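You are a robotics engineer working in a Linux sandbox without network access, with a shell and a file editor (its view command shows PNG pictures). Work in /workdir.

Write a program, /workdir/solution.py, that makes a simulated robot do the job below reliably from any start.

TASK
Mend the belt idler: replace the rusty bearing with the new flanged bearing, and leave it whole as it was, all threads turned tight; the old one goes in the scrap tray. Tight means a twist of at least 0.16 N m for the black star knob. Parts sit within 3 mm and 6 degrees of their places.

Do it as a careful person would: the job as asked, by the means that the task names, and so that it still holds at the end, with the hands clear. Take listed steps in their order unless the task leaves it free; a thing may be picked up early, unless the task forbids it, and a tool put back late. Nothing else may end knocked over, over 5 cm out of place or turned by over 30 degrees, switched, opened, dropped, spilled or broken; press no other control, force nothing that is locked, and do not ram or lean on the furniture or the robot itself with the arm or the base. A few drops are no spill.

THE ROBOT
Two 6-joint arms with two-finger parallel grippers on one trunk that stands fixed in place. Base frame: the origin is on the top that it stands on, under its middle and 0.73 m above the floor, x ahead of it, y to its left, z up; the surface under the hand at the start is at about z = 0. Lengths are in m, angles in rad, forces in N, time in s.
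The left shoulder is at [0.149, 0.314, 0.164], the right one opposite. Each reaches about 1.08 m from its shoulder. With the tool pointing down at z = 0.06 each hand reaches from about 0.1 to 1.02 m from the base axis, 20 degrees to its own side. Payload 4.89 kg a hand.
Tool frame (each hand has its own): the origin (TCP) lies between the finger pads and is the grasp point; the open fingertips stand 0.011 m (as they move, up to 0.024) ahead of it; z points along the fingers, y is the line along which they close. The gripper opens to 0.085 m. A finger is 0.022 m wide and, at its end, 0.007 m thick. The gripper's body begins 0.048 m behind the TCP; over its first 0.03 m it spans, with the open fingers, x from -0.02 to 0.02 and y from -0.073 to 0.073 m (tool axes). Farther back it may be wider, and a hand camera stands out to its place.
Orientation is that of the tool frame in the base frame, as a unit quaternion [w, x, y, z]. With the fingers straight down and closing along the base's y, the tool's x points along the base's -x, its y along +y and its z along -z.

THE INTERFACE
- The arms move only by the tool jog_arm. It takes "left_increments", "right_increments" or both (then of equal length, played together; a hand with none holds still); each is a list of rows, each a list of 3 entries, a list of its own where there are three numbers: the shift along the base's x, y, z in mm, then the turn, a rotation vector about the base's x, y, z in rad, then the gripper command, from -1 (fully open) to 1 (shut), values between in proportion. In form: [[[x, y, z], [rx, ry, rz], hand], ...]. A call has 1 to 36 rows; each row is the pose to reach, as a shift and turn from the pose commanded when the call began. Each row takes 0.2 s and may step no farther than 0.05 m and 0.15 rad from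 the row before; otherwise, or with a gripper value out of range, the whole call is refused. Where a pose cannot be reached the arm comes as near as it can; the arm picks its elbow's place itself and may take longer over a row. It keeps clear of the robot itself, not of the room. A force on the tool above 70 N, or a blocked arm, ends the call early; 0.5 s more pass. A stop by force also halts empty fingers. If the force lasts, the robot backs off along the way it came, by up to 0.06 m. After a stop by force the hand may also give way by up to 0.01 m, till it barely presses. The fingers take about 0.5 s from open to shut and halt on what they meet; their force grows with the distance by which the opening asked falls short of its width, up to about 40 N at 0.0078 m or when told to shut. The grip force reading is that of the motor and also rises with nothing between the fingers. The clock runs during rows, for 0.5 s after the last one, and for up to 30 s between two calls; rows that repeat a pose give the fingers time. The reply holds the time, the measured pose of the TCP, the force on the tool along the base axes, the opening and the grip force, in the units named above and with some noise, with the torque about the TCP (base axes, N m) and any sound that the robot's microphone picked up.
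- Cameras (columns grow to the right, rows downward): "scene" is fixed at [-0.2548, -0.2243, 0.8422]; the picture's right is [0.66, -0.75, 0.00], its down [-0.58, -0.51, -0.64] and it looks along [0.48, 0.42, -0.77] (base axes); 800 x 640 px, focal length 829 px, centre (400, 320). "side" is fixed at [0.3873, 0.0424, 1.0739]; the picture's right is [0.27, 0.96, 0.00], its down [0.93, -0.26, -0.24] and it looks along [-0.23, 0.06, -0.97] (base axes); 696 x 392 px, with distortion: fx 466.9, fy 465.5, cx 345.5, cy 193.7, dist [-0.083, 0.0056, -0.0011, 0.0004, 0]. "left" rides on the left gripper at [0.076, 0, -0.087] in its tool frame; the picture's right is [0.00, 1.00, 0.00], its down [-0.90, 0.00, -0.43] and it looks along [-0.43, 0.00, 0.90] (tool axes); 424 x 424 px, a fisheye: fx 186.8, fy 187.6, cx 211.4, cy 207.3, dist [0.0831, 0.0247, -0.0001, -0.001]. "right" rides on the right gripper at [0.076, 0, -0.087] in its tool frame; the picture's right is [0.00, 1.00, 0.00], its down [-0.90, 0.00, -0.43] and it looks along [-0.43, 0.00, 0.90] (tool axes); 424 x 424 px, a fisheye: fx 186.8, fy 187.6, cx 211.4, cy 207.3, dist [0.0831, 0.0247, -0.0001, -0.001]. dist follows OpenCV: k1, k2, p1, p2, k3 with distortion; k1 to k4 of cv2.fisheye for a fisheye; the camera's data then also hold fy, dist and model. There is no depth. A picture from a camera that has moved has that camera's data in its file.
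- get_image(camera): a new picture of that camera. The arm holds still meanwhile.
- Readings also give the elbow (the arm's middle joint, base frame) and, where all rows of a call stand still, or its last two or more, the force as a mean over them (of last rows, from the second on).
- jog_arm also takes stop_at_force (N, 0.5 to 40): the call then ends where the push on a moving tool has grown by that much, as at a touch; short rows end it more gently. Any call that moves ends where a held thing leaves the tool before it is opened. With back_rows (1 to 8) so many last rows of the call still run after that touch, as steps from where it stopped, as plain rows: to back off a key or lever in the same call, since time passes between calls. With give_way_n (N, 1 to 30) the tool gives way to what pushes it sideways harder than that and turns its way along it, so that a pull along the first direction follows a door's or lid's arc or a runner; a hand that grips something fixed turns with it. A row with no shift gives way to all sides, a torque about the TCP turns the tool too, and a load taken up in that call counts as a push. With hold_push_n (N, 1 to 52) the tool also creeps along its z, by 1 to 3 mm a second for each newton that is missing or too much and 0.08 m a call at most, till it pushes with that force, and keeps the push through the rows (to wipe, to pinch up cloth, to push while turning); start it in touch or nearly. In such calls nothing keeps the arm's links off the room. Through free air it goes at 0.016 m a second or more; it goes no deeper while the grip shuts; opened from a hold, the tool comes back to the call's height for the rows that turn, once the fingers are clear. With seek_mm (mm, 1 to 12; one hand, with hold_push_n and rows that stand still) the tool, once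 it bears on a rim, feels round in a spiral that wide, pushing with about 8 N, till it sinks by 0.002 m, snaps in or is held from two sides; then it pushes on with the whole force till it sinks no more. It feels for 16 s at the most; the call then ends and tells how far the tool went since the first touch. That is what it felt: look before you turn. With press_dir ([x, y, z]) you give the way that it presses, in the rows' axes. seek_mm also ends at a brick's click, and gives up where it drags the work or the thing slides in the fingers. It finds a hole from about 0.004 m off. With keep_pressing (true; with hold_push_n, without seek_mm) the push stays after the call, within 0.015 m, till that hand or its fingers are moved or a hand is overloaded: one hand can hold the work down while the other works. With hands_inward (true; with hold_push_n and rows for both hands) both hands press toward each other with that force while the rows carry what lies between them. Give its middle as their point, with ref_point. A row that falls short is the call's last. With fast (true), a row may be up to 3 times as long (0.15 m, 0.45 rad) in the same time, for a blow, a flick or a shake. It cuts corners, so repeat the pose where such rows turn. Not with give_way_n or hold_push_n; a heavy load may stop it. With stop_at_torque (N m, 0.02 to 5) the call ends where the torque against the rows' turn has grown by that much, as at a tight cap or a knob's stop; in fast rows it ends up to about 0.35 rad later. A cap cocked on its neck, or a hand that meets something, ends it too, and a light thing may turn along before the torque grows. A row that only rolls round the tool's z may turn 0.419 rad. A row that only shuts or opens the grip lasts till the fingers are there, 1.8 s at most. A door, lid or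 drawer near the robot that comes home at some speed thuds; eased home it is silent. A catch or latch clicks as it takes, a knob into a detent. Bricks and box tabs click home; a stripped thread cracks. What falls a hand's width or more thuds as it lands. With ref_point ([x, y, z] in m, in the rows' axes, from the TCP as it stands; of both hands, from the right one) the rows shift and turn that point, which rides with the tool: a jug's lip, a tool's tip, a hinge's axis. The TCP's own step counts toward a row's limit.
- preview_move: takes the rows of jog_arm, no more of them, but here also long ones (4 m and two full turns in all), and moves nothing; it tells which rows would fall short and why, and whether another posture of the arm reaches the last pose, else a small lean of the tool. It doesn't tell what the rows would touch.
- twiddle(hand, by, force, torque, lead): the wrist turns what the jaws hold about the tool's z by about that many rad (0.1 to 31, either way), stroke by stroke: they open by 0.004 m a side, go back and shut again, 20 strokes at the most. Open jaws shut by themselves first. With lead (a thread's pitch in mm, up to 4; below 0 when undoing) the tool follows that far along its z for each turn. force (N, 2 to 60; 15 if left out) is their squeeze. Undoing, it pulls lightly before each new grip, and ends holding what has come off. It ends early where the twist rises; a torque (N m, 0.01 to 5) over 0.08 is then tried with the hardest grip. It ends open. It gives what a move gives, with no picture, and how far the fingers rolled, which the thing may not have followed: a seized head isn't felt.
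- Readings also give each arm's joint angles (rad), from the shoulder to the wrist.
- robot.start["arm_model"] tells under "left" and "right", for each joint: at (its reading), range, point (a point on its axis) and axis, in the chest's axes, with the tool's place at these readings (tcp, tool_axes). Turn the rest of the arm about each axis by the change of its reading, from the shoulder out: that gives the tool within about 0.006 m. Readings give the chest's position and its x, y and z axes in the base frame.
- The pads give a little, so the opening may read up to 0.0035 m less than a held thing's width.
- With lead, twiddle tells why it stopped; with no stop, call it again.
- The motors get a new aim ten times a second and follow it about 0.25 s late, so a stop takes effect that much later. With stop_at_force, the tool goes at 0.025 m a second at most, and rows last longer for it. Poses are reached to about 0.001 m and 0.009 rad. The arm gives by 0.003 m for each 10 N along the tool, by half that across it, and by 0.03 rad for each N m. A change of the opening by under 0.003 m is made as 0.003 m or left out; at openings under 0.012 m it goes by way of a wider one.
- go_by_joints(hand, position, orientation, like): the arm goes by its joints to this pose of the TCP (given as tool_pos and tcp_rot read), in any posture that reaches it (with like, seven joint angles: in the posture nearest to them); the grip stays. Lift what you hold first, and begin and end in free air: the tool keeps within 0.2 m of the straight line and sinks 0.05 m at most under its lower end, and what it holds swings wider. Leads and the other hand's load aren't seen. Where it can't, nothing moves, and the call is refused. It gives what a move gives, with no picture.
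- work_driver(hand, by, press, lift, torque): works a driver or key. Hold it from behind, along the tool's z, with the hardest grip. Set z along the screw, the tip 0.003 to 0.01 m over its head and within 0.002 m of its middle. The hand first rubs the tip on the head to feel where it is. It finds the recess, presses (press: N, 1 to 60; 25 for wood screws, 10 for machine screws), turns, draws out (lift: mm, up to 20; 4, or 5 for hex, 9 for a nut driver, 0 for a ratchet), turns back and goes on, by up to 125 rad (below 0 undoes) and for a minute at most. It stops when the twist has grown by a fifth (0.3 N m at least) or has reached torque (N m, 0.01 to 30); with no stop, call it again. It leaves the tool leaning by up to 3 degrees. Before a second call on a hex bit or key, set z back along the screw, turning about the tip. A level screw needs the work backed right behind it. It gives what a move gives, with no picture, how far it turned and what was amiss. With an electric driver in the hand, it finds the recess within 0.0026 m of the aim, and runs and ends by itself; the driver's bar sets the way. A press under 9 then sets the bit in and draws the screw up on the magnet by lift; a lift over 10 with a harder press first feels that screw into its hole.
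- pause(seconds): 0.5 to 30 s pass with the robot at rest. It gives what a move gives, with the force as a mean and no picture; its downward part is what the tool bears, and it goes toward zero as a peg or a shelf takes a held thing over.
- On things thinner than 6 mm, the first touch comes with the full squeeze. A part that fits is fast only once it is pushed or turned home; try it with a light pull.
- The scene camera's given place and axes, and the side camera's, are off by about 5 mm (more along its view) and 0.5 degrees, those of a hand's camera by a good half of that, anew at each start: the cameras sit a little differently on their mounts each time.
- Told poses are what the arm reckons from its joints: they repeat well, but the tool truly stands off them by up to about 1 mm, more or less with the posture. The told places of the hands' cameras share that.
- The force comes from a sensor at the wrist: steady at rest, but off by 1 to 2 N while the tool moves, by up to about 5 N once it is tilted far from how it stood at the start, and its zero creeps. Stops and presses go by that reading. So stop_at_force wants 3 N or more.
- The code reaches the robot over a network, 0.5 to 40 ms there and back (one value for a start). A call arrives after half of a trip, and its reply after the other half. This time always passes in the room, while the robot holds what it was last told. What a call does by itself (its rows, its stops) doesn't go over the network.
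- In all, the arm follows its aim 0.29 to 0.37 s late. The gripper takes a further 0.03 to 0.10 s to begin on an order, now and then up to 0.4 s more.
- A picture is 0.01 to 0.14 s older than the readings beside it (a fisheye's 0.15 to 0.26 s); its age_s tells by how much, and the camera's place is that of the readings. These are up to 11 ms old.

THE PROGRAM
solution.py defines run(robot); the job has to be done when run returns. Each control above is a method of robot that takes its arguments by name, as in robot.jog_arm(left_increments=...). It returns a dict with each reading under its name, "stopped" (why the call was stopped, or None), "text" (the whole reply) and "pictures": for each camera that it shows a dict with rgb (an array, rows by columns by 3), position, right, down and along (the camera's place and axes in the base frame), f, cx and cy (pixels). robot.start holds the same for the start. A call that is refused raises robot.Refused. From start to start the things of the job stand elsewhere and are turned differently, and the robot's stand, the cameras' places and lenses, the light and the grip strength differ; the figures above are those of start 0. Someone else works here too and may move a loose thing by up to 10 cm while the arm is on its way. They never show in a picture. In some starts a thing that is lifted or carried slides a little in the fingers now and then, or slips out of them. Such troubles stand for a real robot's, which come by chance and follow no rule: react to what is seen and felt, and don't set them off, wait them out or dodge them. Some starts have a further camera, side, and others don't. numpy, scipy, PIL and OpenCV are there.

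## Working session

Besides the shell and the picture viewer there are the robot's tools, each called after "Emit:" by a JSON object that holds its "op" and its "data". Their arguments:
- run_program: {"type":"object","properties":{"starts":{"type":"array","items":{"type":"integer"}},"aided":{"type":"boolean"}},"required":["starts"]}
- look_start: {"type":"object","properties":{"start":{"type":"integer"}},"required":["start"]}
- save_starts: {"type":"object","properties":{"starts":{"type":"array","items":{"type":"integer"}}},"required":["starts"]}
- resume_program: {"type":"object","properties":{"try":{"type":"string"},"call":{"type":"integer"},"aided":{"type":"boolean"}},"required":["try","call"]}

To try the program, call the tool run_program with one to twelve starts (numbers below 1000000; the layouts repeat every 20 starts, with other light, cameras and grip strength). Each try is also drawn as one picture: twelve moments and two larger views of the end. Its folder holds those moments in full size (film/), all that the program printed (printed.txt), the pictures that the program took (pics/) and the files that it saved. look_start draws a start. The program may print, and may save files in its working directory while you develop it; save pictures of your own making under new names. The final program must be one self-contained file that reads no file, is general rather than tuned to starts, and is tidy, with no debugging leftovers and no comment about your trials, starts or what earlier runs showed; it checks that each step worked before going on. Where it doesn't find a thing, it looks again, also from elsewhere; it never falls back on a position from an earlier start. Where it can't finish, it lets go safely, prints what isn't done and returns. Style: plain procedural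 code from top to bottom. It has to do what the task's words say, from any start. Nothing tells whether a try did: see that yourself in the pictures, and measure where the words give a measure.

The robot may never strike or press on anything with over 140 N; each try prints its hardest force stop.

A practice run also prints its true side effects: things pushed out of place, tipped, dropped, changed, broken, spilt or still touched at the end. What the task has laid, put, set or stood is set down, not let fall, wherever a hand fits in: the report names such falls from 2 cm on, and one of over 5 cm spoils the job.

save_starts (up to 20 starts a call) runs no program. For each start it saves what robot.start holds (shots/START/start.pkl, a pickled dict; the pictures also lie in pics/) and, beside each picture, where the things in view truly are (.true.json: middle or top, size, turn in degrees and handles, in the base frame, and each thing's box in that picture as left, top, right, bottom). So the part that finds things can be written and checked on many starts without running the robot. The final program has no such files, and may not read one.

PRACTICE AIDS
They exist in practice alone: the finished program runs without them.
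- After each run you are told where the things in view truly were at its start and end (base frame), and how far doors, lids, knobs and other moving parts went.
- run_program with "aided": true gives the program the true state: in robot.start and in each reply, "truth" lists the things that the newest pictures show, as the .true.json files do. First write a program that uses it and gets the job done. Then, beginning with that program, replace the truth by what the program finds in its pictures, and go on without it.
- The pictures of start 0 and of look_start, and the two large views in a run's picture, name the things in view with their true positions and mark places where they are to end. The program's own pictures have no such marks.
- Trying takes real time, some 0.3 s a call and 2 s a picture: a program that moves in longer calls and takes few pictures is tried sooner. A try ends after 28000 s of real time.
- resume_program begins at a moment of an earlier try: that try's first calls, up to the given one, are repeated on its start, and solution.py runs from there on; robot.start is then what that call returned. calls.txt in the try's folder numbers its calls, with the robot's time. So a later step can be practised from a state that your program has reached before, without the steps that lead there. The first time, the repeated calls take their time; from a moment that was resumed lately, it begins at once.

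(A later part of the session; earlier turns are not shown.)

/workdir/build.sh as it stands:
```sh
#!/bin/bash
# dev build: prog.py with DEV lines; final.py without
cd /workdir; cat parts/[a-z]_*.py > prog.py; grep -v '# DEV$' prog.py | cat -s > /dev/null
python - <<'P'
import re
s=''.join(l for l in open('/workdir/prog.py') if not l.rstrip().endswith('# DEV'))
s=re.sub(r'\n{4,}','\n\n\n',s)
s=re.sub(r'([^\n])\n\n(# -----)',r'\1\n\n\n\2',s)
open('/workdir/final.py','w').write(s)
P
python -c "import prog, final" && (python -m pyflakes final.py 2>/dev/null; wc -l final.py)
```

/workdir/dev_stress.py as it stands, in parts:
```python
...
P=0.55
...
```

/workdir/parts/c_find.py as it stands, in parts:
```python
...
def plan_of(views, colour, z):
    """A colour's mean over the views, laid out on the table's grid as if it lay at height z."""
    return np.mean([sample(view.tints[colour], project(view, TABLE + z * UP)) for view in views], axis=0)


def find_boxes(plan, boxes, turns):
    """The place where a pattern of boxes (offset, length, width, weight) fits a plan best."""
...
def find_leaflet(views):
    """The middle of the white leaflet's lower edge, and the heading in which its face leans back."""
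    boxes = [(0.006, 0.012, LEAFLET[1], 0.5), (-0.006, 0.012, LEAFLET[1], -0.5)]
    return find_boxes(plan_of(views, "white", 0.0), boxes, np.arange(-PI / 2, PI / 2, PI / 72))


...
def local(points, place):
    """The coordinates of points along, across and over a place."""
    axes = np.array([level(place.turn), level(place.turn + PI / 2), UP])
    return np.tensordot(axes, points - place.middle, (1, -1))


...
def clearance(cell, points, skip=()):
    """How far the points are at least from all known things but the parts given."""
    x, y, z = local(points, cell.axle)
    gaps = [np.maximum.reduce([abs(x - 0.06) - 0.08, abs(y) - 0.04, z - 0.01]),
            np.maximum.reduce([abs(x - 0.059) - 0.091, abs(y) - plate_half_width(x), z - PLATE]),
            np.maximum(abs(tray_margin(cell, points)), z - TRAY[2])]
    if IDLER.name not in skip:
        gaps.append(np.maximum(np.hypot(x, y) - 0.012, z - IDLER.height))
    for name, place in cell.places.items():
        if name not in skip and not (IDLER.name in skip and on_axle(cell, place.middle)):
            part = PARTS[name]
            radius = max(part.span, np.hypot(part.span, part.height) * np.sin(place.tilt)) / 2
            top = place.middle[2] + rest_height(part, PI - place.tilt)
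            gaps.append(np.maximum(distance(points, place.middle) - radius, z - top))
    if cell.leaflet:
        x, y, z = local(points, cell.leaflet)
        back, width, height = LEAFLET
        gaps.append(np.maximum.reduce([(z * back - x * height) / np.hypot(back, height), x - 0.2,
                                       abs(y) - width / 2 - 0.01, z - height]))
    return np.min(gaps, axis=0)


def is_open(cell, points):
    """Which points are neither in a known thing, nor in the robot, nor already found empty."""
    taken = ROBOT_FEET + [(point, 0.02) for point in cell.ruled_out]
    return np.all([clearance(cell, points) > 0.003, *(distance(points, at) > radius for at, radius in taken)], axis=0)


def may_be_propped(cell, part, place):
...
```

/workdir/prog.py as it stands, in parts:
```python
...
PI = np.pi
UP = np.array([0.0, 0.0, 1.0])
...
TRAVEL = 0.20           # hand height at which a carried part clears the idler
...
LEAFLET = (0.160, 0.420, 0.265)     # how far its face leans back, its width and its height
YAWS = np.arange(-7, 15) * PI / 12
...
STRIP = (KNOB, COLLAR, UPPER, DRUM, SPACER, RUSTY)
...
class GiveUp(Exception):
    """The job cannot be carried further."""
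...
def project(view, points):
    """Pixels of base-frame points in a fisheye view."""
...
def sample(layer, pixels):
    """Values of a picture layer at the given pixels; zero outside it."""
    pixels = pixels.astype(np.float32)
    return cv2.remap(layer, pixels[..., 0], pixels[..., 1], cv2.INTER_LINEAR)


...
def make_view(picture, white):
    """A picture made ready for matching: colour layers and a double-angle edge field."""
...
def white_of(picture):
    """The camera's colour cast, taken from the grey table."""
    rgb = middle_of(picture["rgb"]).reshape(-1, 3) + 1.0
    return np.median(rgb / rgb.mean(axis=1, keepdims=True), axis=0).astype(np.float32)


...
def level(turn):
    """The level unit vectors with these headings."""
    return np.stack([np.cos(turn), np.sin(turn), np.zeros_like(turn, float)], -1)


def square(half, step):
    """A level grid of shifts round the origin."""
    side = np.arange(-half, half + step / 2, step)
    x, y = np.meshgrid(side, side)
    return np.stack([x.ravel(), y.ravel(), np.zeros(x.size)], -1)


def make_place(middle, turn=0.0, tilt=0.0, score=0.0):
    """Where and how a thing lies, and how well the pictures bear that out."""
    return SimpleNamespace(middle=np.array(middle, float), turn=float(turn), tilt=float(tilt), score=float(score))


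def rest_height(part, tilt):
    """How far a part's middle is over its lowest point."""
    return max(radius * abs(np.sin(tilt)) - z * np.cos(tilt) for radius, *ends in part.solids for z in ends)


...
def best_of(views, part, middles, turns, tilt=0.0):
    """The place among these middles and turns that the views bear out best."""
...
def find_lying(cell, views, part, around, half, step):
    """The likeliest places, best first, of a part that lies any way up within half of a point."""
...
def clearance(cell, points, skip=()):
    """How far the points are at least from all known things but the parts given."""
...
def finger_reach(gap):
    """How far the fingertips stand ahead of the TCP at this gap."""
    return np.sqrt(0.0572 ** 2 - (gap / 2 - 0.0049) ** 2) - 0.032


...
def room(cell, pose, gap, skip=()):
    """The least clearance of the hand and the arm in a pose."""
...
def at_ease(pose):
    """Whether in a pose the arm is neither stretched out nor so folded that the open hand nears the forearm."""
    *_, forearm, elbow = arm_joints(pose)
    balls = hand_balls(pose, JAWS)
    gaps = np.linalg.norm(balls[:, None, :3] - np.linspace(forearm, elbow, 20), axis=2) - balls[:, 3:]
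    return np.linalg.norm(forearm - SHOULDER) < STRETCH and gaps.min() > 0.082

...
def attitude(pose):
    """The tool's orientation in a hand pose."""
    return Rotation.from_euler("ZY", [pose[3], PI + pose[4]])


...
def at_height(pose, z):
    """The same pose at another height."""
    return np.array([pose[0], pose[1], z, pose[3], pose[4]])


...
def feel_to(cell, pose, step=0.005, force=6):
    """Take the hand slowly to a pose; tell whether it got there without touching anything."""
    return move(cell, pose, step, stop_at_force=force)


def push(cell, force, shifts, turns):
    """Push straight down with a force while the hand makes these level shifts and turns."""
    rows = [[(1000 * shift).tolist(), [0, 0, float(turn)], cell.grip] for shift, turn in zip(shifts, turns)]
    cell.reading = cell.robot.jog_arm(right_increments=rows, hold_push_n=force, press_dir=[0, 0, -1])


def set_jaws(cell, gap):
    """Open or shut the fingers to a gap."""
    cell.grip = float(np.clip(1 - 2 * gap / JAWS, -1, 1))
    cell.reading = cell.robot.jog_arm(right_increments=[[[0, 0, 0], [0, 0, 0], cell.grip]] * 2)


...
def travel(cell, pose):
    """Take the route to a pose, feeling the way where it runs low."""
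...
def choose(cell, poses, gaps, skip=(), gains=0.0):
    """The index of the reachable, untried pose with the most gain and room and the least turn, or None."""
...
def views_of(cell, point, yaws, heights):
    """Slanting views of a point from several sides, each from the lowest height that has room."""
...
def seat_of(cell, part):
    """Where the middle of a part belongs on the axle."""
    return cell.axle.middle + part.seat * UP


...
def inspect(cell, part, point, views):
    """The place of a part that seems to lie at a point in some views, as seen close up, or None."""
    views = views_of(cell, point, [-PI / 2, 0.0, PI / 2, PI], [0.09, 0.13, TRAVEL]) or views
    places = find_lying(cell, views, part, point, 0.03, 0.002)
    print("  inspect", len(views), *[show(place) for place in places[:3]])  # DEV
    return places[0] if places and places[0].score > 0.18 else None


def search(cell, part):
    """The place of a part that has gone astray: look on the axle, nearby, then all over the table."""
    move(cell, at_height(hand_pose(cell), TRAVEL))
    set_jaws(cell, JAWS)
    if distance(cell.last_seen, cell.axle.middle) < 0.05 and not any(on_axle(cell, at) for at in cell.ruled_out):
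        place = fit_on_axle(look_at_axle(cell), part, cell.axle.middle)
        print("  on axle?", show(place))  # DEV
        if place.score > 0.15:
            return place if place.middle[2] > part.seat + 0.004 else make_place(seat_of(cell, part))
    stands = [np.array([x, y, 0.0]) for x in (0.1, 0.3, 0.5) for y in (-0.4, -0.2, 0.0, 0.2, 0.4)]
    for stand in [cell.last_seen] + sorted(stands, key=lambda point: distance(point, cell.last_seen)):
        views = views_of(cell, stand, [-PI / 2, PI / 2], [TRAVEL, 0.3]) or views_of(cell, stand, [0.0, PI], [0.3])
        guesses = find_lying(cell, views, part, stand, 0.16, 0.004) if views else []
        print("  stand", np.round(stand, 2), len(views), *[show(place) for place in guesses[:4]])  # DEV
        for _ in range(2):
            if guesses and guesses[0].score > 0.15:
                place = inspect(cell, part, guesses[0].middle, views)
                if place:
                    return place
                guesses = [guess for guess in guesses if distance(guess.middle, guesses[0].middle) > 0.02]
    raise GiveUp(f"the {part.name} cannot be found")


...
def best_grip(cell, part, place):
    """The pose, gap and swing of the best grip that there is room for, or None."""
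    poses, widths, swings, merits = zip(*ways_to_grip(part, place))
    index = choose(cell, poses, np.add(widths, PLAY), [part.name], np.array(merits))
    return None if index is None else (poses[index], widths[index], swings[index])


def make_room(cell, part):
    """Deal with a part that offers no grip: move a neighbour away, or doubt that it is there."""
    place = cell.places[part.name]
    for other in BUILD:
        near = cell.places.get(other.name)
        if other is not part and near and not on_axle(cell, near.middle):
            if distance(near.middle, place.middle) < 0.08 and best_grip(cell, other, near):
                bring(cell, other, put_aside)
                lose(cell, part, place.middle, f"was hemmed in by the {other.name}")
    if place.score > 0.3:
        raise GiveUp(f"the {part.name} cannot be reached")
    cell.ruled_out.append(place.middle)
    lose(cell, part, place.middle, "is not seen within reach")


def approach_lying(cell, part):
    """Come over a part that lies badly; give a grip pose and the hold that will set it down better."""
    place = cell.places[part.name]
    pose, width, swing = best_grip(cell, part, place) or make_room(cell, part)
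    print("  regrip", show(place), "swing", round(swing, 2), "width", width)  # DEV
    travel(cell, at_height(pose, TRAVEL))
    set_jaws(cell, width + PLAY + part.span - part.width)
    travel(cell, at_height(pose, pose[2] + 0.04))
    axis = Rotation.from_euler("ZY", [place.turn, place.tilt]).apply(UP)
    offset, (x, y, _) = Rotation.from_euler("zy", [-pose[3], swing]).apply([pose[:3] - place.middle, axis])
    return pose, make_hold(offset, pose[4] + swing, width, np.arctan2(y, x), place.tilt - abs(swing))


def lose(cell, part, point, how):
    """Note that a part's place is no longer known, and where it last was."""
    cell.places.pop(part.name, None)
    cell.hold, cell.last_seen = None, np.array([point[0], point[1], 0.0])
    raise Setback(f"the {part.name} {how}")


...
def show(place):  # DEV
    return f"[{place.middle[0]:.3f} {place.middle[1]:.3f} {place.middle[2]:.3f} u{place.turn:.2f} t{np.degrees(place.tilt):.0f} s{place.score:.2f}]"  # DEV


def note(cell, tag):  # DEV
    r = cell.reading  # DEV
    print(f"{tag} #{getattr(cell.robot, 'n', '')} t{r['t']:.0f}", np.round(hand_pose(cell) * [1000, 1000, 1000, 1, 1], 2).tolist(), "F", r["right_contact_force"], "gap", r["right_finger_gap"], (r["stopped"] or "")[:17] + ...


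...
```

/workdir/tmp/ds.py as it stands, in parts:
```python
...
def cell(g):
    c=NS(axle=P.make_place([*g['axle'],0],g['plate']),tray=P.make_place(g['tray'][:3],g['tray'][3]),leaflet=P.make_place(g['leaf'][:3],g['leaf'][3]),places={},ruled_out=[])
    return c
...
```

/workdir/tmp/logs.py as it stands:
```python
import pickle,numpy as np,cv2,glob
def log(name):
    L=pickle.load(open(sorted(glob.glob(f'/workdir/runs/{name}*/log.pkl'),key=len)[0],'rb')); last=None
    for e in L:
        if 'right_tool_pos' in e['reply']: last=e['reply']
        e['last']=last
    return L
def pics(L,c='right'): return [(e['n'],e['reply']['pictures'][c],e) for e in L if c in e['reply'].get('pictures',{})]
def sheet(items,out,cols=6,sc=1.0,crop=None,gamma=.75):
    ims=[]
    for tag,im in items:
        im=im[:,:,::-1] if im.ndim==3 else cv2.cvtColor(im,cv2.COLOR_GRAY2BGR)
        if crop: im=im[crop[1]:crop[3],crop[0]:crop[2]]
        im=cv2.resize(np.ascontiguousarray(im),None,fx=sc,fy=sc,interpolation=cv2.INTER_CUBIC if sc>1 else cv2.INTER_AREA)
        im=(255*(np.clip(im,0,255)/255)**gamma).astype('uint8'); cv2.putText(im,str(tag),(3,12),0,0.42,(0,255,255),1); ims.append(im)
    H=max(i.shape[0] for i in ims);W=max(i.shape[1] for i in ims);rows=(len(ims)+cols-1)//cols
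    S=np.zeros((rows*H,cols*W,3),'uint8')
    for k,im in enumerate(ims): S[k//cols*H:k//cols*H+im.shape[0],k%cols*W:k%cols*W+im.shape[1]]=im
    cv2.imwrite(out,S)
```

```bash
cd /workdir && export OMP_NUM_THREADS=1; for s in 160 167 168; do grep -h "^survey\|^mount" runs/023_start$s/dev.txt | cut -c1-220; done; python - <<'P'
import sys; sys.path.insert(0,'/workdir'); sys.path.insert(0,'/workdir/tmp')
import logs, numpy as np
for s in (160,167,168):
    L=logs.log(f'023_start{s}')
    print(s,[ (t['centre'],t['size'],t['yaw']) for t in L[0]['reply']['truth'] if t['name']=='idler leaflet'])
    k=len(L)-1
    while L[k]['call']!='preview_move': k-=1
    for e in L[k-5:k+1]:
        if e['call']=='preview_move': print('  ',e['n'],e['where'][-45:],e['reply']['text'][:150])
L=logs.log('023_start167'); P=logs.pics(L)
L2=logs.log('023_start168'); P2=logs.pics(L2)
logs.sheet([(n,p['rgb']) for n,p,e in P[-5:-2]]+[(n,p['rgb']) for n,p,e in P2[-4:-1]],'tmp/v.png',cols=3,sc=1.0)
P
```

```text
survey [0.158 -0.082 0.000 u2.79 t0 s0.99] [0.448 0.084 0.000 u-0.17 t0 s0.68] [0.236 0.116 0.072 u0.00 t0 s0.49] [0.114 0.164 0.010 u0.00 t0 s0.70]
mount [-0.42 -2.11 -1.4   1.84 -1.6  -0.71] [0.23486035 0.11515943] 0.20724039706271927 plate 1.5707963267948966
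survey [0.280 -0.204 0.000 u1.48 t0 s0.99] [0.392 0.242 0.000 u-0.22 t0 s0.57] [0.234 0.112 0.072 u0.00 t0 s0.46] [0.180 -0.070 0.010 u0.00 t0 s0.53]
mount [ 2.06  0.61  1.59 -1.47  1.54  0.28] [0.23514993 0.114433  ] 0.23213076326175042 plate 1.5707963267948966
survey [0.386 -0.208 0.000 u1.22 t0 s0.95] [0.476 0.232 0.000 u0.13 t0 s0.58] [0.234 0.114 0.072 u0.00 t0 s0.43] [0.326 0.008 0.010 u0.00 t0 s0.60]
mount [-2.8   1.52 -1.54  0.53  3.    2.14] [0.23482492 0.11564632] 0.23141072462840384 plate 1.5707963267948966
160 [([0.541, 0.063, 0.133], [0.42, 0.193, 0.265], -100.0)]
   73 >bring>take>search>inspect>views_of>reachable every row is in reach
   78 >bring>take>search>inspect>views_of>reachable every row is in reach
167 [([0.494, 0.248, 0.133], [0.42, 0.193, 0.265], -103.0)]
   205 run>bring>take>search>views_of>reachable every row is in reach
   210 >bring>take>search>inspect>views_of>reachable every row is in reach
168 [([0.572, 0.251, 0.133], [0.42, 0.193, 0.265], -82.0)]
   328 run>bring>take>search>views_of>reachable every row is in reach
   333 >bring>take>search>inspect>views_of>reachable every row is in reach
```

View /workdir/tmp/v.png

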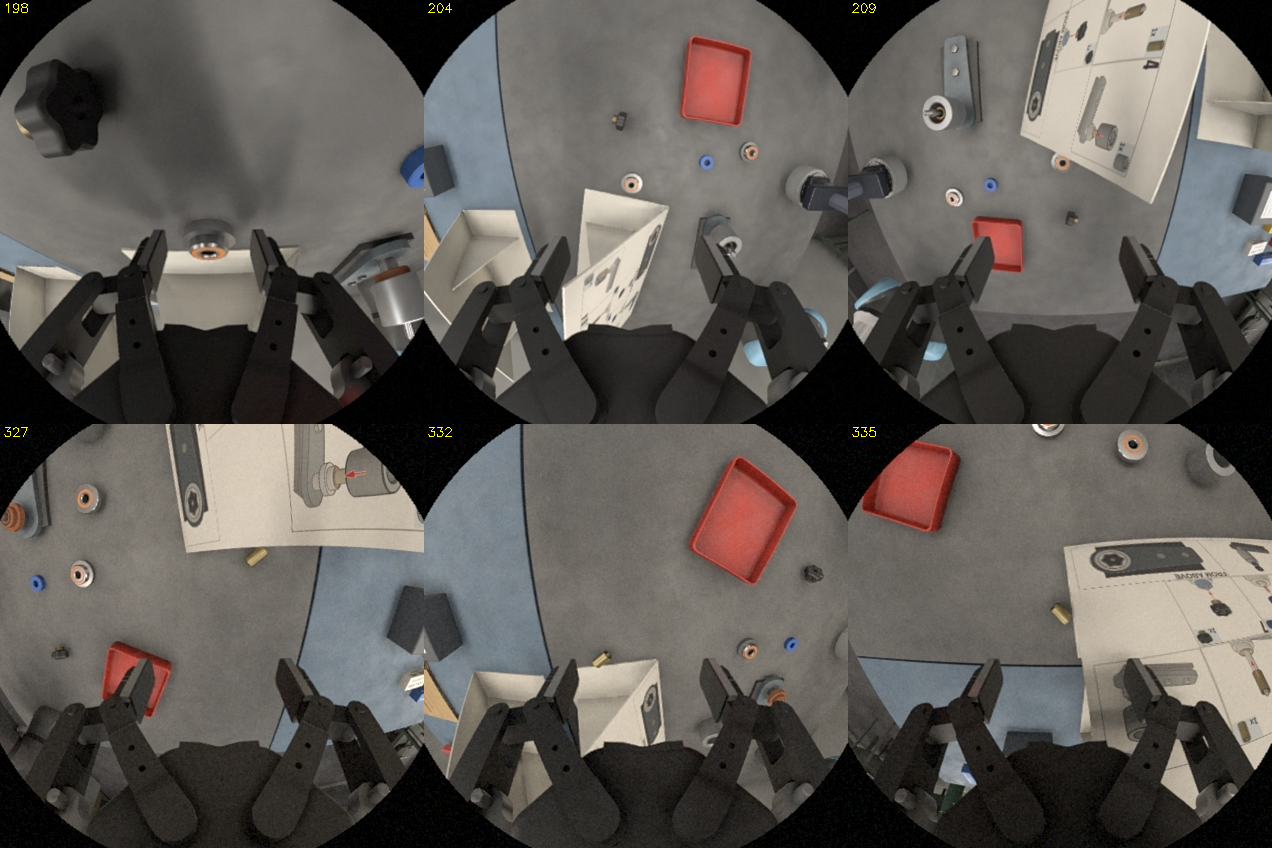

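```bash
cd /workdir && export OMP_NUM_THREADS=1; python - <<'P'
import sys; sys.path.insert(0,'/workdir'); sys.path.insert(0,'/workdir/tmp')
import logs, prog, numpy as np
L=logs.log('023_start165'); P=[(n,p,e) for n,p,e in logs.pics(L) if n>302 and 'views_of' in e['where']]
white=prog.white_of(logs.pics(L)[1][1]); items=[]
for n,p,e in P[:4]:
    v=prog.make_view(p,white); m=np.array([0.093,0.245,0.009])
    u=prog.project(v,m); x,y=int(u[0]),int(u[1])
    b=prog.best_of([v],prog.SPACER,m+prog.square(0.005,0.001),np.arange(2.6,3.2,0.1),np.pi/2)
    print(n,np.round(v.eye,2),x,y,prog.show(b),p['rgb'][y,x])
    items+= [(n,p['rgb'][max(y-25,0):y+25,max(x-25,0):x+25]),('warm',(255*v.tints['warm'][max(y-25,0):y+25,max(x-25,0):x+25]).astype('uint8'))]
logs.sheet(items,'tmp/v.png',cols=4,sc=5)
P
```

```text
316 [0.19 0.03 0.29] 261 249 [0.098 0.243 0.009 u3.00 t90 s0.12] [162 145 108]
321 [0.19 0.23 0.29] 145 113 [0.093 0.246 0.009 u3.00 t90 s0.19] [136 111  71]
325 [0.1  0.3  0.29] 206 161 [0.091 0.250 0.009 u2.80 t90 s0.11] [118  97  64]
330 [0.1  0.1  0.29] 215 214 [0.097 0.243 0.009 u2.90 t90 s0.15] [124  99  65]
```

View /workdir/tmp/v.png

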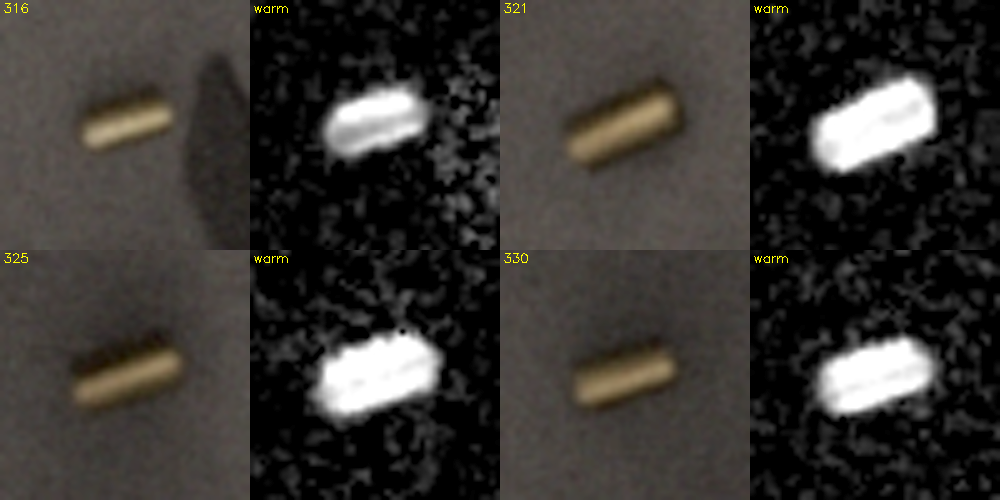

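```bash
cd /workdir && python - <<'P'
def sub(f,a,b):
    s=open(f).read(); assert s.count(a)==1,(f,a,s.count(a)); open(f,'w').write(s.replace(a,b))
E='parts/e_job.py'
sub(E,'''    views = views_of(cell, point, [-PI / 2, 0.0, PI / 2, PI], [0.09, 0.13, TRAVEL]) or views
    places = find_lying(cell, views, part, point, 0.03, 0.002)
    print("  inspect", len(views),''','''    close = views_of(cell, point, [-PI / 2, 0.0, PI / 2, PI], [0.09, 0.13, TRAVEL])
    places = find_lying(cell, close if len(close) > 1 else close + views, part, point, 0.03, 0.002)
    print("  inspect", len(close),''')
sub(E,'guesses[0].score > 0.15','guesses[0].score > 0.09')
s=open(E).read()
a=s.index('def make_room'); b=s.index('def approach_lying')
s=s[:a]+'''def drag_free(cell, part, place):
    """Press on a hemmed-in part with the shut fingertips, and drag it towards where there is more room."""
    top = place.middle + rest_height(part, PI - place.tilt) * UP
    poses = [np.array([*top, yaw, lean]) for yaw in YAWS for lean in (0.0, 0.3, -0.3, 0.6)]
    for pose in poses:
        pose[:3] -= attitude(pose).apply(finger_reach(0.0) * UP)
        pose[2] += 0.011 * abs(np.sin(pose[4])) + 0.004
    index = choose(cell, poses, 0.0, [part.name], 0.01 - 0.01 * abs(np.array(poses)[:, 4]))
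    if index is None:
        raise GiveUp(f"the {part.name} cannot be reached")
    ways = [np.outer(np.linspace(0, 0.035, 24), level(turn)) for turn in np.arange(12) * PI / 6]
    way = max(ways, key=lambda way: clearance(cell, place.middle * [1, 1, 0.5] + way, [part.name]).sum())
    travel(cell, at_height(poses[index], TRAVEL))
    set_jaws(cell, 0.0)
    travel(cell, poses[index])
    feel_to(cell, at_height(poses[index], poses[index][2] - 0.012), step=0.002, force=3)
    note(cell, "pressed on " + show(place))  # DEV
    push(cell, 4, way, np.zeros(len(way)))
    note(cell, "dragged")  # DEV
    return place.middle + way[-1]


'''+s[b:]
open(E,'w').write(s)
sub(E,'''    pose, width, swing = best_grip(cell, part, place) or make_room(cell, part)
''','''    grip = best_grip(cell, part, place)
    if grip is None and place.score > 0.27:
        lose(cell, part, drag_free(cell, part, place), "had to be dragged free")
    if grip is None:
        cell.ruled_out.append(place.middle)
        lose(cell, part, place.middle, "is not seen within reach")
    pose, width, swing = grip
''')
P
./build.sh; awk 'length>120' final.py; export OMP_NUM_THREADS=1; python - <<'P'
import sys; sys.path.insert(0,'/workdir')
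import prog as g, numpy as np
from types import SimpleNamespace as S
g.reachable=lambda cell,pose: g.at_ease(pose)
g.hand_pose=lambda cell: np.array([0.3,0,0.2,1.0,0])
g.travel=g.set_jaws=g.note=lambda *a,**k:None; g.feel_to=g.push=lambda *a,**k:None
for part,pl,tray,leaf,on in [(g.KNOB,g.make_place([.28,.066,.014],3.98,np.radians(59)),([.158,-.082,0],2.79),([.448,.084,0],-.17),g.STRIP[1:]),
   (g.UPPER,g.make_place([.437,.008,.01],0,np.pi),([.28,-.204,0],1.48),([.392,.242,0],-.22),g.STRIP[3:]),
   (g.SPACER,g.make_place([.606,.026,.01],.77,np.pi/2),([.386,-.208,0],1.22),([.476,.232,0],.13),g.STRIP[5:])]:
    c=S(axle=g.make_place([.235,.115,0],np.pi/2),tray=g.make_place(*tray),leaflet=g.make_place(*leaf),places={},tried=[])
    c.places={p.name:g.make_place(g.seat_of(c,p)) for p in on}
    print(part.name,g.best_grip(c,part,pl), g.clearance(c,pl.middle))
    try: print(g.drag_free(c,part,pl))
    except g.GiveUp as e: print(e)
P
```

```text
1156 final.py
star knob None 0.017
  choose [0.28, 0.059, 0.064, 1.571, -0.3] 0.015
[0.28  0.031 0.014]
upper bearing None -0.0014603298952774093
the upper bearing cannot be reached
spacer None 0.0011141886458066828
the spacer cannot be reached
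```

```bash
cd /workdir && export OMP_NUM_THREADS=1; python - <<'P'
def sub(f,a,b):
    s=open(f).read(); assert s.count(a)==1,(f,a,s.count(a)); open(f,'w').write(s.replace(a,b))
sub('parts/c_find.py','''    boxes = [(0.006, 0.012, LEAFLET[1], 0.5), (-0.006, 0.012, LEAFLET[1], -0.5)]
    return find_boxes(plan_of(views, "white", 0.0), boxes, np.arange(-PI / 2, PI / 2, PI / 72))
''','''    back, width, height = LEAFLET
    boxes = [(0.006, 0.012, width, 0.5), (-0.006, 0.012, width, -0.5)]
    place = find_boxes(plan_of(views, "white", 0.0), boxes, np.arange(-PI / 2, PI / 2, PI / 72))
    across, slope = level(place.turn + PI / 2), back * level(place.turn) + height * UP
    middles = place.middle + np.outer(np.arange(-0.06, 0.06, 0.002), across)
    scores = np.zeros(len(middles))
    for view, side, out in product(views, (-1, 1), (-0.008, -0.003, 0.003, 0.008)):
        border = side * (width / 2 + out) * across + np.outer(np.linspace(0.05, 0.6, 20), slope)
        scores -= np.sign(out) * sample(view.tints["white"], project(view, middles[:, None] + border)).mean(axis=1)
    place.middle = middles[scores.argmax()]
    return place
''')
P
./build.sh; cat > tmp/leafacc.py <<'P'
import sys; sys.path.insert(0,'/workdir'); sys.path.insert(0,'/workdir/tmp')
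import logs, prog as g, numpy as np, glob, os, re
for d in sorted(glob.glob('runs/02[013]_*')):
    n=os.path.basename(d); L=logs.log(n)
    t=[t for t in L[0]['reply']['truth'] if t['name']=='idler leaflet'][0]
    P=[p for _,p,e in logs.pics(L) if 'survey' in e['where']][:3]; w=g.white_of(P[0]); V=[g.make_view(p,w) for p in P]
    pl=g.find_leaflet(V); turn=np.radians(t['yaw']+90); true=g.make_place(np.array(t['centre'])*[1,1,0]-0.0965*g.level(turn),turn)
    old=[l for l in open(d+'/dev.txt') if l.startswith('survey')][0].split('[')[2].split()
    print(n,'new',np.round(1000*g.local(pl.middle,true)[:2]),'old',np.round(1000*g.local(np.array([float(old[0]),float(old[1]),0]),true)[:2]),round(pl.turn-turn,2),round(pl.score,2))
P
python tmp/leafacc.py
```

```text
1165 final.py
020_start140 new [-1.  2.] old [-1.  6.] -0.0 0.7
020_start141 new [ 2. -1.] old [ 3. 17.] -0.02 0.67
020_start142 new [ 0. -3.] old [ 0. -3.] 0.01 0.75
020_start143 new [-0.  5.] old [-0.  1.] -0.0 0.52
020_start144 new [-1. -1.] old [-1. -1.] -0.0 0.73
020_start145 new [3. 0.] old [3. 0.] 0.01 0.54
020_start146 new [ 5. -2.] old [ 5. 14.] -0.03 0.72
020_start147 new [3. 1.] old [  3. -11.] 0.01 0.57
020_start148 new [-5.  3.] old [-5. -5.] -0.01 0.48
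020_start149 new [-3. -5.] old [-3. -3.] 0.03 0.51
020_start150 new [ 3. 11.] old [ 3. 11.] -0.01 0.75
020_start151 new [ 3. -5.] old [ 3. -9.] 0.01 0.76
021_start152 new [2. 4.] old [2. 4.] -0.03 0.61
021_start153 new [ 2. -2.] old [2. 6.] -0.02 0.67
021_start154 new [-0.  1.] old [-0. -5.] -0.01 0.68
021_start155 new [1. 0.] old [2. 8.] -0.03 0.48
021_start156 new [2. 2.] old [2. 8.] 0.01 0.71
021_start157 new [3. 1.] old [3. 1.] -0.0 0.54
021_start158 new [ 2. 10.] old [ 2. -2.] 0.01 0.6
021_start159 new [-1. -1.] old [-1.  1.] -0.0 0.64
021_start160 new [2. 3.] old [2. 3.] -0.0 0.68
021_start161 new [-1. -7.] old [-1.  5.] 0.03 0.52
021_start162 new [ 0. -3.] old [ 0. -5.] 0.01 0.67
021_start163 new [ 3. -2.] old [3. 6.] -0.0 0.75
023_start160 new [1. 3.] old [1. 5.] -0.0 0.68
023_start164 new [-3.  1.] old [-3. 15.] -0.0 0.65
023_start165 new [-1. -0.] old [-1.  4.] 0.01 0.73
023_start166 new [ 0. -1.] old [0. 3.] 0.02 0.73
023_start167 new [-2.  1.] old [ -2. -29.] 0.01 0.57
023_start168 new [-1.  3.] old [-1. -5.] -0.01 0.58
023_start169 new [-2.  4.] old [-2. 12.] -0.02 0.58
023_start170 new [1. 9.] old [ 1. 13.] -0.01 0.67
023_start171 new [2. 1.] old [2. 1.] 0.01 0.68
023_start172 new [ 0. -0.] old [ 0. -4.] 0.02 0.61
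023_start174 new [-2. -0.] old [-2. -4.] -0.01 0.53
023_start177 new [-1. -1.] old [-1. -1.] -0.0 0.63
```

```bash
cd /workdir && sed -i 's|abs(y) - width / 2 - 0.01, z - height|abs(y) - width / 2 - 0.003, z - height|' parts/c_find.py && ./build.sh && grep -c "width / 2 - 0.003" final.py; cmp solution.py dev_stress.py; rm -f runs/01[0-5]_*/log.pkl
```

```text
1165 final.py
1
```

Emit:
{"op": "run_program", "data": {"starts": [160,165,167,168,173,175,176,178,179,181], "aided": true}}

```text
start 160: the program ran to its end; ended at 1718 s after 816 calls; force stops 0; side effects: none; picture: runs/024_start160/film.png
truly, at the start (base frame, m): flanged bearing middle [0.112, 0.167, 0.01], turned 8.0 degrees; idler drum middle [0.235, 0.115, 0.073], turned -90.0 degrees; flanged bearing middle [0.235, 0.115, 0.098], turned -90.0 degrees; thrust collar middle [0.235, 0.115, 0.114], turned -90.0 degrees; black star knob middle [0.235, 0.115, 0.132], turned -90.0 degrees; rusty bearing middle [0.235, 0.115, 0.048], turned -90.0 degrees; scrap tray top [0.159, -0.082, 0.004], turned 158.0 degrees; idler leaflet middle [0.541, 0.063, 0.133], turned -100.0 degrees; scrap tray middle [0.159, -0.082, 0.015], turned 158.0 degrees
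truly, at the end (base frame, m): flanged bearing middle [0.235, 0.115, 0.048], turned 0.0 degrees; idler drum middle [0.235, 0.115, 0.073], turned 53.0 degrees; flanged bearing middle [0.235, 0.115, 0.098], turned -60.0 degrees; thrust collar middle [0.235, 0.115, 0.114], turned -93.0 degrees; black star knob middle [0.235, 0.115, 0.132], turned 132.0 degrees; rusty bearing middle [0.158, -0.082, 0.014], turned 165.0 degrees; scrap tray top [0.159, -0.082, 0.004], turned 158.0 degrees; scrap tray middle [0.159, -0.082, 0.015], turned 158.0 degrees; idler leaflet middle [0.541, 0.063, 0.133], turned -100.0 degrees
forced 7 setbacks 14
The idler is mended, and the rusty bearing is in the scrap tray.

start 165: the program ran to its end; ended at 2474 s after 1296 calls; force stops 0; side effects: idler bearing old was dropped, not set down; idler bearing top was dropped, not set down; idler collar was dropped, not set down; idler bearing new was dropped, not set down; idler roller was dropped, not set down; picture: runs/024_start165/film.png
truly, at the start (base frame, m): flanged bearing middle [0.256, -0.023, 0.01], turned -19.0 degrees; idler drum middle [0.235, 0.115, 0.073], turned -90.0 degrees; flanged bearing middle [0.235, 0.115, 0.098], turned -90.0 degrees; thrust collar middle [0.235, 0.115, 0.114], turned -90.0 degrees; black star knob middle [0.235, 0.115, 0.132], turned -90.0 degrees; rusty bearing middle [0.235, 0.115, 0.048], turned -90.0 degrees; scrap tray top [0.237, -0.191, 0.004], turned 167.0 degrees; idler leaflet middle [0.474, 0.157, 0.133], turned -73.0 degrees
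truly, at the end (base frame, m): flanged bearing middle [0.235, 0.115, 0.048], turned -56.0 degrees; idler drum middle [0.235, 0.115, 0.073], turned -3.0 degrees; flanged bearing middle [0.235, 0.115, 0.098], turned -147.0 degrees; thrust collar middle [0.235, 0.115, 0.114], turned 1.0 degrees; black star knob middle [0.235, 0.115, 0.132], turned -16.0 degrees; rusty bearing middle [0.239, -0.194, 0.014], turned 72.0 degrees; scrap tray top [0.237, -0.191, 0.004], turned 167.0 degrees; idler leaflet middle [0.474, 0.157, 0.133], turned -73.0 degrees; scrap tray middle [0.237, -0.191, 0.015], turned 167.0 degrees
forced 10 setbacks 22
The idler is mended, and the rusty bearing is in the scrap tray.

start 167: the program ran to its end; ended at 1160 s after 447 calls; force stops 0; side effects: none; picture: runs/024_start167/film.png
truly, at the start (base frame, m): flanged bearing middle [0.182, -0.067, 0.01], turned 128.0 degrees; idler drum middle [0.235, 0.115, 0.073], turned -90.0 degrees; flanged bearing middle [0.235, 0.115, 0.098], turned -90.0 degrees; thrust collar middle [0.235, 0.115, 0.114], turned -90.0 degrees; black star knob middle [0.235, 0.115, 0.132], turned -90.0 degrees; scrap tray top [0.279, -0.197, 0.004], turned -95.0 degrees; idler leaflet middle [0.494, 0.248, 0.133], turned -103.0 degrees
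truly, at the end (base frame, m): flanged bearing middle [0.235, 0.115, 0.048], turned 144.0 degrees; idler drum middle [0.235, 0.115, 0.073], turned -90.0 degrees; flanged bearing middle [0.235, 0.115, 0.098], turned -91.0 degrees; thrust collar middle [0.235, 0.115, 0.114], turned -120.0 degrees; black star knob middle [0.235, 0.115, 0.132], turned 45.0 degrees; rusty bearing middle [0.28, -0.204, 0.014], turned -120.0 degrees; scrap tray top [0.279, -0.197, 0.004], turned -95.0 degrees; idler leaflet middle [0.494, 0.248, 0.133], turned -103.0 degrees; scrap tray middle [0.279, -0.197, 0.015], turned -95.0 degrees
forced 3 setbacks 5
The idler is mended, and the rusty bearing is in the scrap tray.

start 168: the program ran to its end; ended at 1007 s after 608 calls; force stops 0; side effects: none; picture: runs/024_start168/film.png
truly, at the start (base frame, m): flanged bearing middle [0.329, 0.008, 0.01], turned -84.0 degrees; idler drum middle [0.235, 0.115, 0.073], turned -90.0 degrees; flanged bearing middle [0.235, 0.115, 0.098], turned -90.0 degrees; thrust collar middle [0.235, 0.115, 0.114], turned -90.0 degrees; black star knob middle [0.235, 0.115, 0.132], turned -90.0 degrees; rusty bearing middle [0.235, 0.115, 0.048], turned -90.0 degrees; scrap tray top [0.388, -0.209, 0.004], turned -114.0 degrees; idler leaflet middle [0.572, 0.251, 0.133], turned -82.0 degrees; scrap tray middle [0.388, -0.209, 0.015], turned -114.0 degrees; carton leaflet middle [0.836, 0.285, 0.133], turned 90.0 degrees
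truly, at the end (base frame, m): flanged bearing middle [0.329, 0.008, 0.01], turned -84.0 degrees; idler drum middle [0.235, 0.115, 0.073], turned -90.0 degrees; flanged bearing middle [0.235, 0.115, 0.098], turned -90.0 degrees; thrust collar middle [0.081, -0.338, 0.015], turned -177.0 degrees; black star knob middle [0.24, -0.113, 0.015], turned -120.0 degrees; rusty bearing middle [0.235, 0.115, 0.048], turned -90.0 degrees; scrap tray top [0.388, -0.209, 0.004], turned -114.0 degrees; scrap tray middle [0.388, -0.209, 0.015], turned -114.0 degrees
forced 2 setbacks 4
Not finished: the thrust collar cannot be reached. Still to do: take off the thrust collar; take off the upper

start 173: the program ran to its end; ended at 2187 s after 1215 calls; force stops 0; side effects: idler roller on the floor; idler bearing top was dropped, not set down; idler roller was dropped, not set down; idler bearing old was dropped, not set down; picture: runs/024_start173/film.png
truly, at the start (base frame, m): flanged bearing middle [0.284, -0.006, 0.01], turned -147.0 degrees; idler drum middle [0.235, 0.115, 0.073], turned -90.0 degrees; flanged bearing middle [0.235, 0.115, 0.098], turned -90.0 degrees; thrust collar middle [0.235, 0.115, 0.114], turned -90.0 degrees; black star knob middle [0.235, 0.115, 0.132], turned -90.0 degrees; scrap tray top [0.281, -0.206, 0.004], turned -106.0 degrees; idler leaflet middle [0.54, 0.129, 0.133], turned -94.0 degrees; scrap tray middle [0.281, -0.206, 0.015], turned -106.0 degrees
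truly, at the end (base frame, m): 
forced 6 setbacks 21
Not finished: the drum cannot be reached. Still to do: fit the drum; fit the upper bearing; fit the thrust col

start 175: the program ran to its end; ended at 2123 s after 1072 calls; force stops 0; side effects: idler bearing old was dropped, not set down; idler roller was dropped, not set down; idler bearing new was dropped, not set down; idler bearing top was dropped, not set down; idler collar was dropped, not set down; picture: runs/024_start175/film.png
truly, at the start (base frame, m): flanged bearing middle [0.342, 0.111, 0.01], turned -141.0 degrees; idler drum middle [0.235, 0.115, 0.073], turned -90.0 degrees; flanged bearing middle [0.235, 0.115, 0.098], turned -90.0 degrees; thrust collar middle [0.235, 0.115, 0.114], turned -90.0 degrees; black star knob middle [0.235, 0.115, 0.132], turned -90.0 degrees; scrap tray top [0.166, -0.193, 0.004], turned -114.0 degrees; idler leaflet middle [0.543, 0.086, 0.133], turned -107.0 degrees
truly, at the end (base frame, m): flanged bearing middle [0.235, 0.115, 0.048], turned -75.0 degrees; idler drum middle [0.235, 0.115, 0.073], turned 158.0 degrees; flanged bearing middle [0.235, 0.115, 0.098], turned 135.0 degrees; thrust collar middle [0.235, 0.115, 0.114], turned -87.0 degrees; black star knob middle [0.235, 0.115, 0.132], turned -46.0 degrees; rusty bearing middle [0.164, -0.198, 0.014], turned -89.0 degrees; scrap tray top [0.166, -0.193, 0.004], turned -114.0 degrees; idler leaflet middle [0.548, 0.085, 0.133], turned -107.0 degrees; scrap tray middle [0.166, -0.193, 0.015], turned -114.0 degrees
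forced 7 setbacks 17
The idler is mended, and the rusty bearing is in the scrap tray.

start 176: the program ran to its end; ended at 1542 s after 720 calls; force stops 0; side effects: idler bearing old was dropped, not set down; picture: runs/024_start176/film.png
truly, at the start (base frame, m): flanged bearing middle [0.016, -0.123, 0.01], turned 57.0 degrees; idler drum middle [0.235, 0.015, 0.073], turned -90.0 degrees; flanged bearing middle [0.235, 0.015, 0.098], turned -90.0 degrees; thrust collar middle [0.235, 0.015, 0.114], turned -90.0 degrees; black star knob middle [0.235, 0.015, 0.132], turned -90.0 degrees; rusty bearing middle [0.235, 0.015, 0.048], turned -90.0 degrees; scrap tray top [0.248, -0.347, 0.004], turned -71.0 degrees; idler leaflet middle [0.454, 0.124, 0.133], turned -93.0 degrees
truly, at the end (base frame, m): flanged bearing middle [0.235, 0.015, 0.048], turned 57.0 degrees; idler drum middle [0.235, 0.015, 0.073], turned -91.0 degrees; flanged bearing middle [0.235, 0.015, 0.098], turned -90.0 degrees; thrust collar middle [0.235, 0.015, 0.114], turned -105.0 degrees; black star knob middle [0.235, 0.015, 0.132], turned -165.0 degrees; rusty bearing middle [0.248, -0.338, 0.014], turned -105.0 degrees; scrap tray top [0.248, -0.347, 0.004], turned -71.0 degrees; idler leaflet middle [0.454, 0.124, 0.133], turned -93.0 degrees; scrap tray middle [0.248, -0.347, 0.015], turned -71.0 degrees
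forced 5 setbacks 9
The idler is mended, and the rusty bearing is in the scrap tray.

start 178: the program ran to its end; ended at 1090 s after 466 calls; force stops 0; side effects: none; picture: runs/024_start178/film.png
truly, at the start (base frame, m): flanged bearing middle [0.12, 0.148, 0.01], turned 115.0 degrees; idler drum middle [0.235, 0.115, 0.073], turned -90.0 degrees; flanged bearing middle [0.235, 0.115, 0.098], turned -90.0 degrees; thrust collar middle [0.235, 0.115, 0.114], turned -90.0 degrees; black star knob middle [0.235, 0.115, 0.132], turned -90.0 degrees; scrap tray top [0.148, -0.046, 0.004], turned 7.0 degrees; idler leaflet middle [0.511, 0.035, 0.133], turned -103.0 degrees
truly, at the end (base frame, m): flanged bearing middle [0.235, 0.115, 0.048], turned 90.0 degrees; idler drum middle [0.235, 0.115, 0.073], turned -126.0 degrees; flanged bearing middle [0.235, 0.115, 0.098], turned -122.0 degrees; thrust collar middle [0.235, 0.115, 0.114], turned -90.0 degrees; black star knob middle [0.235, 0.115, 0.132], turned 14.0 degrees; rusty bearing middle [0.146, -0.045, 0.014], turned -135.0 degrees; scrap tray top [0.148, -0.046, 0.004], turned 7.0 degrees; scrap tray middle [0.148, -0.046, 0.015], turned 7.0 degrees; idler leaflet middle [0.511, 0.035, 0.133], turned -103.0 degrees
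forced 4 setbacks 7
The idler is mended, and the rusty bearing is in the scrap tray.

start 179: the program ran to its end; ended at 1656 s after 795 calls; force stops 0; side effects: idler collar was dropped, not set down; idler roller was dropped, not set down; picture: runs/024_start179/film.png
truly, at the start (base frame, m): flanged bearing middle [0.239, 0.035, 0.01], turned 138.0 degrees; idler drum middle [0.135, 0.065, 0.073], turned -90.0 degrees; flanged bearing middle [0.135, 0.065, 0.098], turned -90.0 degrees; thrust collar middle [0.135, 0.065, 0.114], turned -90.0 degrees; black star knob middle [0.135, 0.065, 0.132], turned -90.0 degrees; rusty bearing middle [0.135, 0.065, 0.048], turned -90.0 degrees; scrap tray top [0.218, -0.167, 0.004], turned -81.0 degrees; carton leaflet middle [0.736, 0.235, 0.133], turned 90.0 degrees; idler leaflet middle [0.455, 0.159, 0.133], turned -85.0 degrees
truly, at the end (base frame, m): flanged bearing middle [0.135, 0.065, 0.048], turned 116.0 degrees; idler drum middle [0.135, 0.065, 0.073], turned -127.0 degrees; flanged bearing middle [0.135, 0.065, 0.098], turned -90.0 degrees; thrust collar middle [0.135, 0.065, 0.114], turned -107.0 degrees; black star knob middle [0.135, 0.065, 0.132], turned 74.0 degrees; rusty bearing middle [0.218, -0.17, 0.014], turned 180.0 degrees; scrap tray top [0.218, -0.167, 0.004], turned -81.0 degrees; scrap tray middle [0.218, -0.167, 0.015], turned -81.0 degrees; idler leaflet middle [0.455, 0.159, 0.133], turned -85.0 degrees
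forced 5 setbacks 10
The idler is mended, and the rusty bearing is in the scrap tray.

start 181: the program ran to its end; ended at 1430 s after 583 calls; force stops 0; side effects: idler bearing old was dropped, not set down; idler bearing top was dropped, not set down; picture: runs/024_start181/film.png
truly, at the start (base frame, m): flanged bearing middle [0.188, -0.117, 0.01], turned 76.0 degrees; idler drum middle [0.185, 0.015, 0.073], turned -90.0 degrees; flanged bearing middle [0.185, 0.015, 0.098], turned -90.0 degrees; thrust collar middle [0.185, 0.015, 0.114], turned -90.0 degrees; black star knob middle [0.185, 0.015, 0.132], turned -90.0 degrees; rusty bearing middle [0.185, 0.015, 0.048], turned -90.0 degrees; scrap tray top [0.353, -0.188, 0.004], turned -122.0 degrees; idler leaflet middle [0.49, 0.145, 0.133], turned -89.0 degrees; scrap tray middle [0.353, -0.188, 0.015], turned -122.0 degrees
truly, at the end (base frame, m): flanged bearing middle [0.185, 0.015, 0.048], turned 69.0 degrees; idler drum middle [0.185, 0.015, 0.073], turned -118.0 degrees; flanged bearing middle [0.185, 0.015, 0.098], turned -82.0 degrees; thrust collar middle [0.185, 0.015, 0.114], turned -90.0 degrees; black star knob middle [0.185, 0.015, 0.132], turned -106.0 degrees; rusty bearing middle [0.352, -0.194, 0.014], turned -96.0 degrees; scrap tray top [0.353, -0.188, 0.004], turned -122.0 degrees; scrap tray middle [0.353, -0.188, 0.015], turned -122.0 degrees; idler leaflet middle [0.49, 0.145, 0.133], turned -89.0 degrees
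forced 5 setbacks 8
The idler is mended, and the rusty bearing is in the scrap tray.
```

```bash
cd /workdir; export OMP_NUM_THREADS=1; python tmp/endchk.py 024; grep -A1 -H "pressed on" runs/024_*/dev.txt | cut -c6-210; echo; n=$(grep -n FORCED runs/024_start173/dev.txt | tail -1 | cut -d: -f1); sed -n "$n,\$p" runs/024_start173/dev.txt | grep  "^Setback\|regrip\|^grip\|^touch\|^Not\|FORCED" | cut -c1-150; cat runs/024_*/dev.txt | grep ^Setback | sed 's/the \(star knob\|thrust collar\|upper bearing\|new bearing\|rusty bearing\|drum\|spacer\)/X/' | sort | uniq -c
```

```text
024_start160 ok ok ok ok ok ok rusty z 0.014 t 0 maxF 6.5
024_start165 ok ok ok:idler drum@1296 [0.235, 0.115, 0.073] t180 ok ok:thrust collar@1296 [0.235, 0.115, 0.114] t180 ok rusty z 0.014 t 0 maxF 6.8
024_start167 ok ok ok ok ok ok rusty z 0.014 t 0 maxF 4.3

FORCED drop of ('drum', 'slide_on') [ 0.467 -0.296  0.171] # 1036
Setback: the drum has slipped out of the fingers; trying again.
  regrip [0.468 -0.306 0.028 u0.79 t90 s0.24] swing 1.57 width 0.056
grip drum #1077 t1964 [471.7, -303.1, 38.8, -2.35, -0.5] F [0.5, 1.4, 1.0] gap 0.0561 
Setback: the drum has slipped out of the fingers; trying again.
Setback: the drum is not seen within reach; trying again.
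Setback: the drum is not seen within reach; trying again.
Not finished: the drum cannot be reached. Still to do: fit the drum; fit the upper bearing; fit the thrust collar; screw the star knob tight.
     63 Setback: X has slipped out of the fingers; trying again.
      9 Setback: X is not seen within reach; trying again.
      3 Setback: X is not where it was; trying again.
     42 Setback: the hand was held up on its way; trying again.Traceback (most recent call last):
  File "/workdir/tmp/endchk.py", line 16, in <module>
    m,t=last[k]; ok=np.linalg.norm(np.array(t['centre'])-[*ax,z])<.0015 and (tl is None or abs(t['tilt']-tl)<3)
        ~~~~^^^
KeyError: 'flanged bearing low'
```

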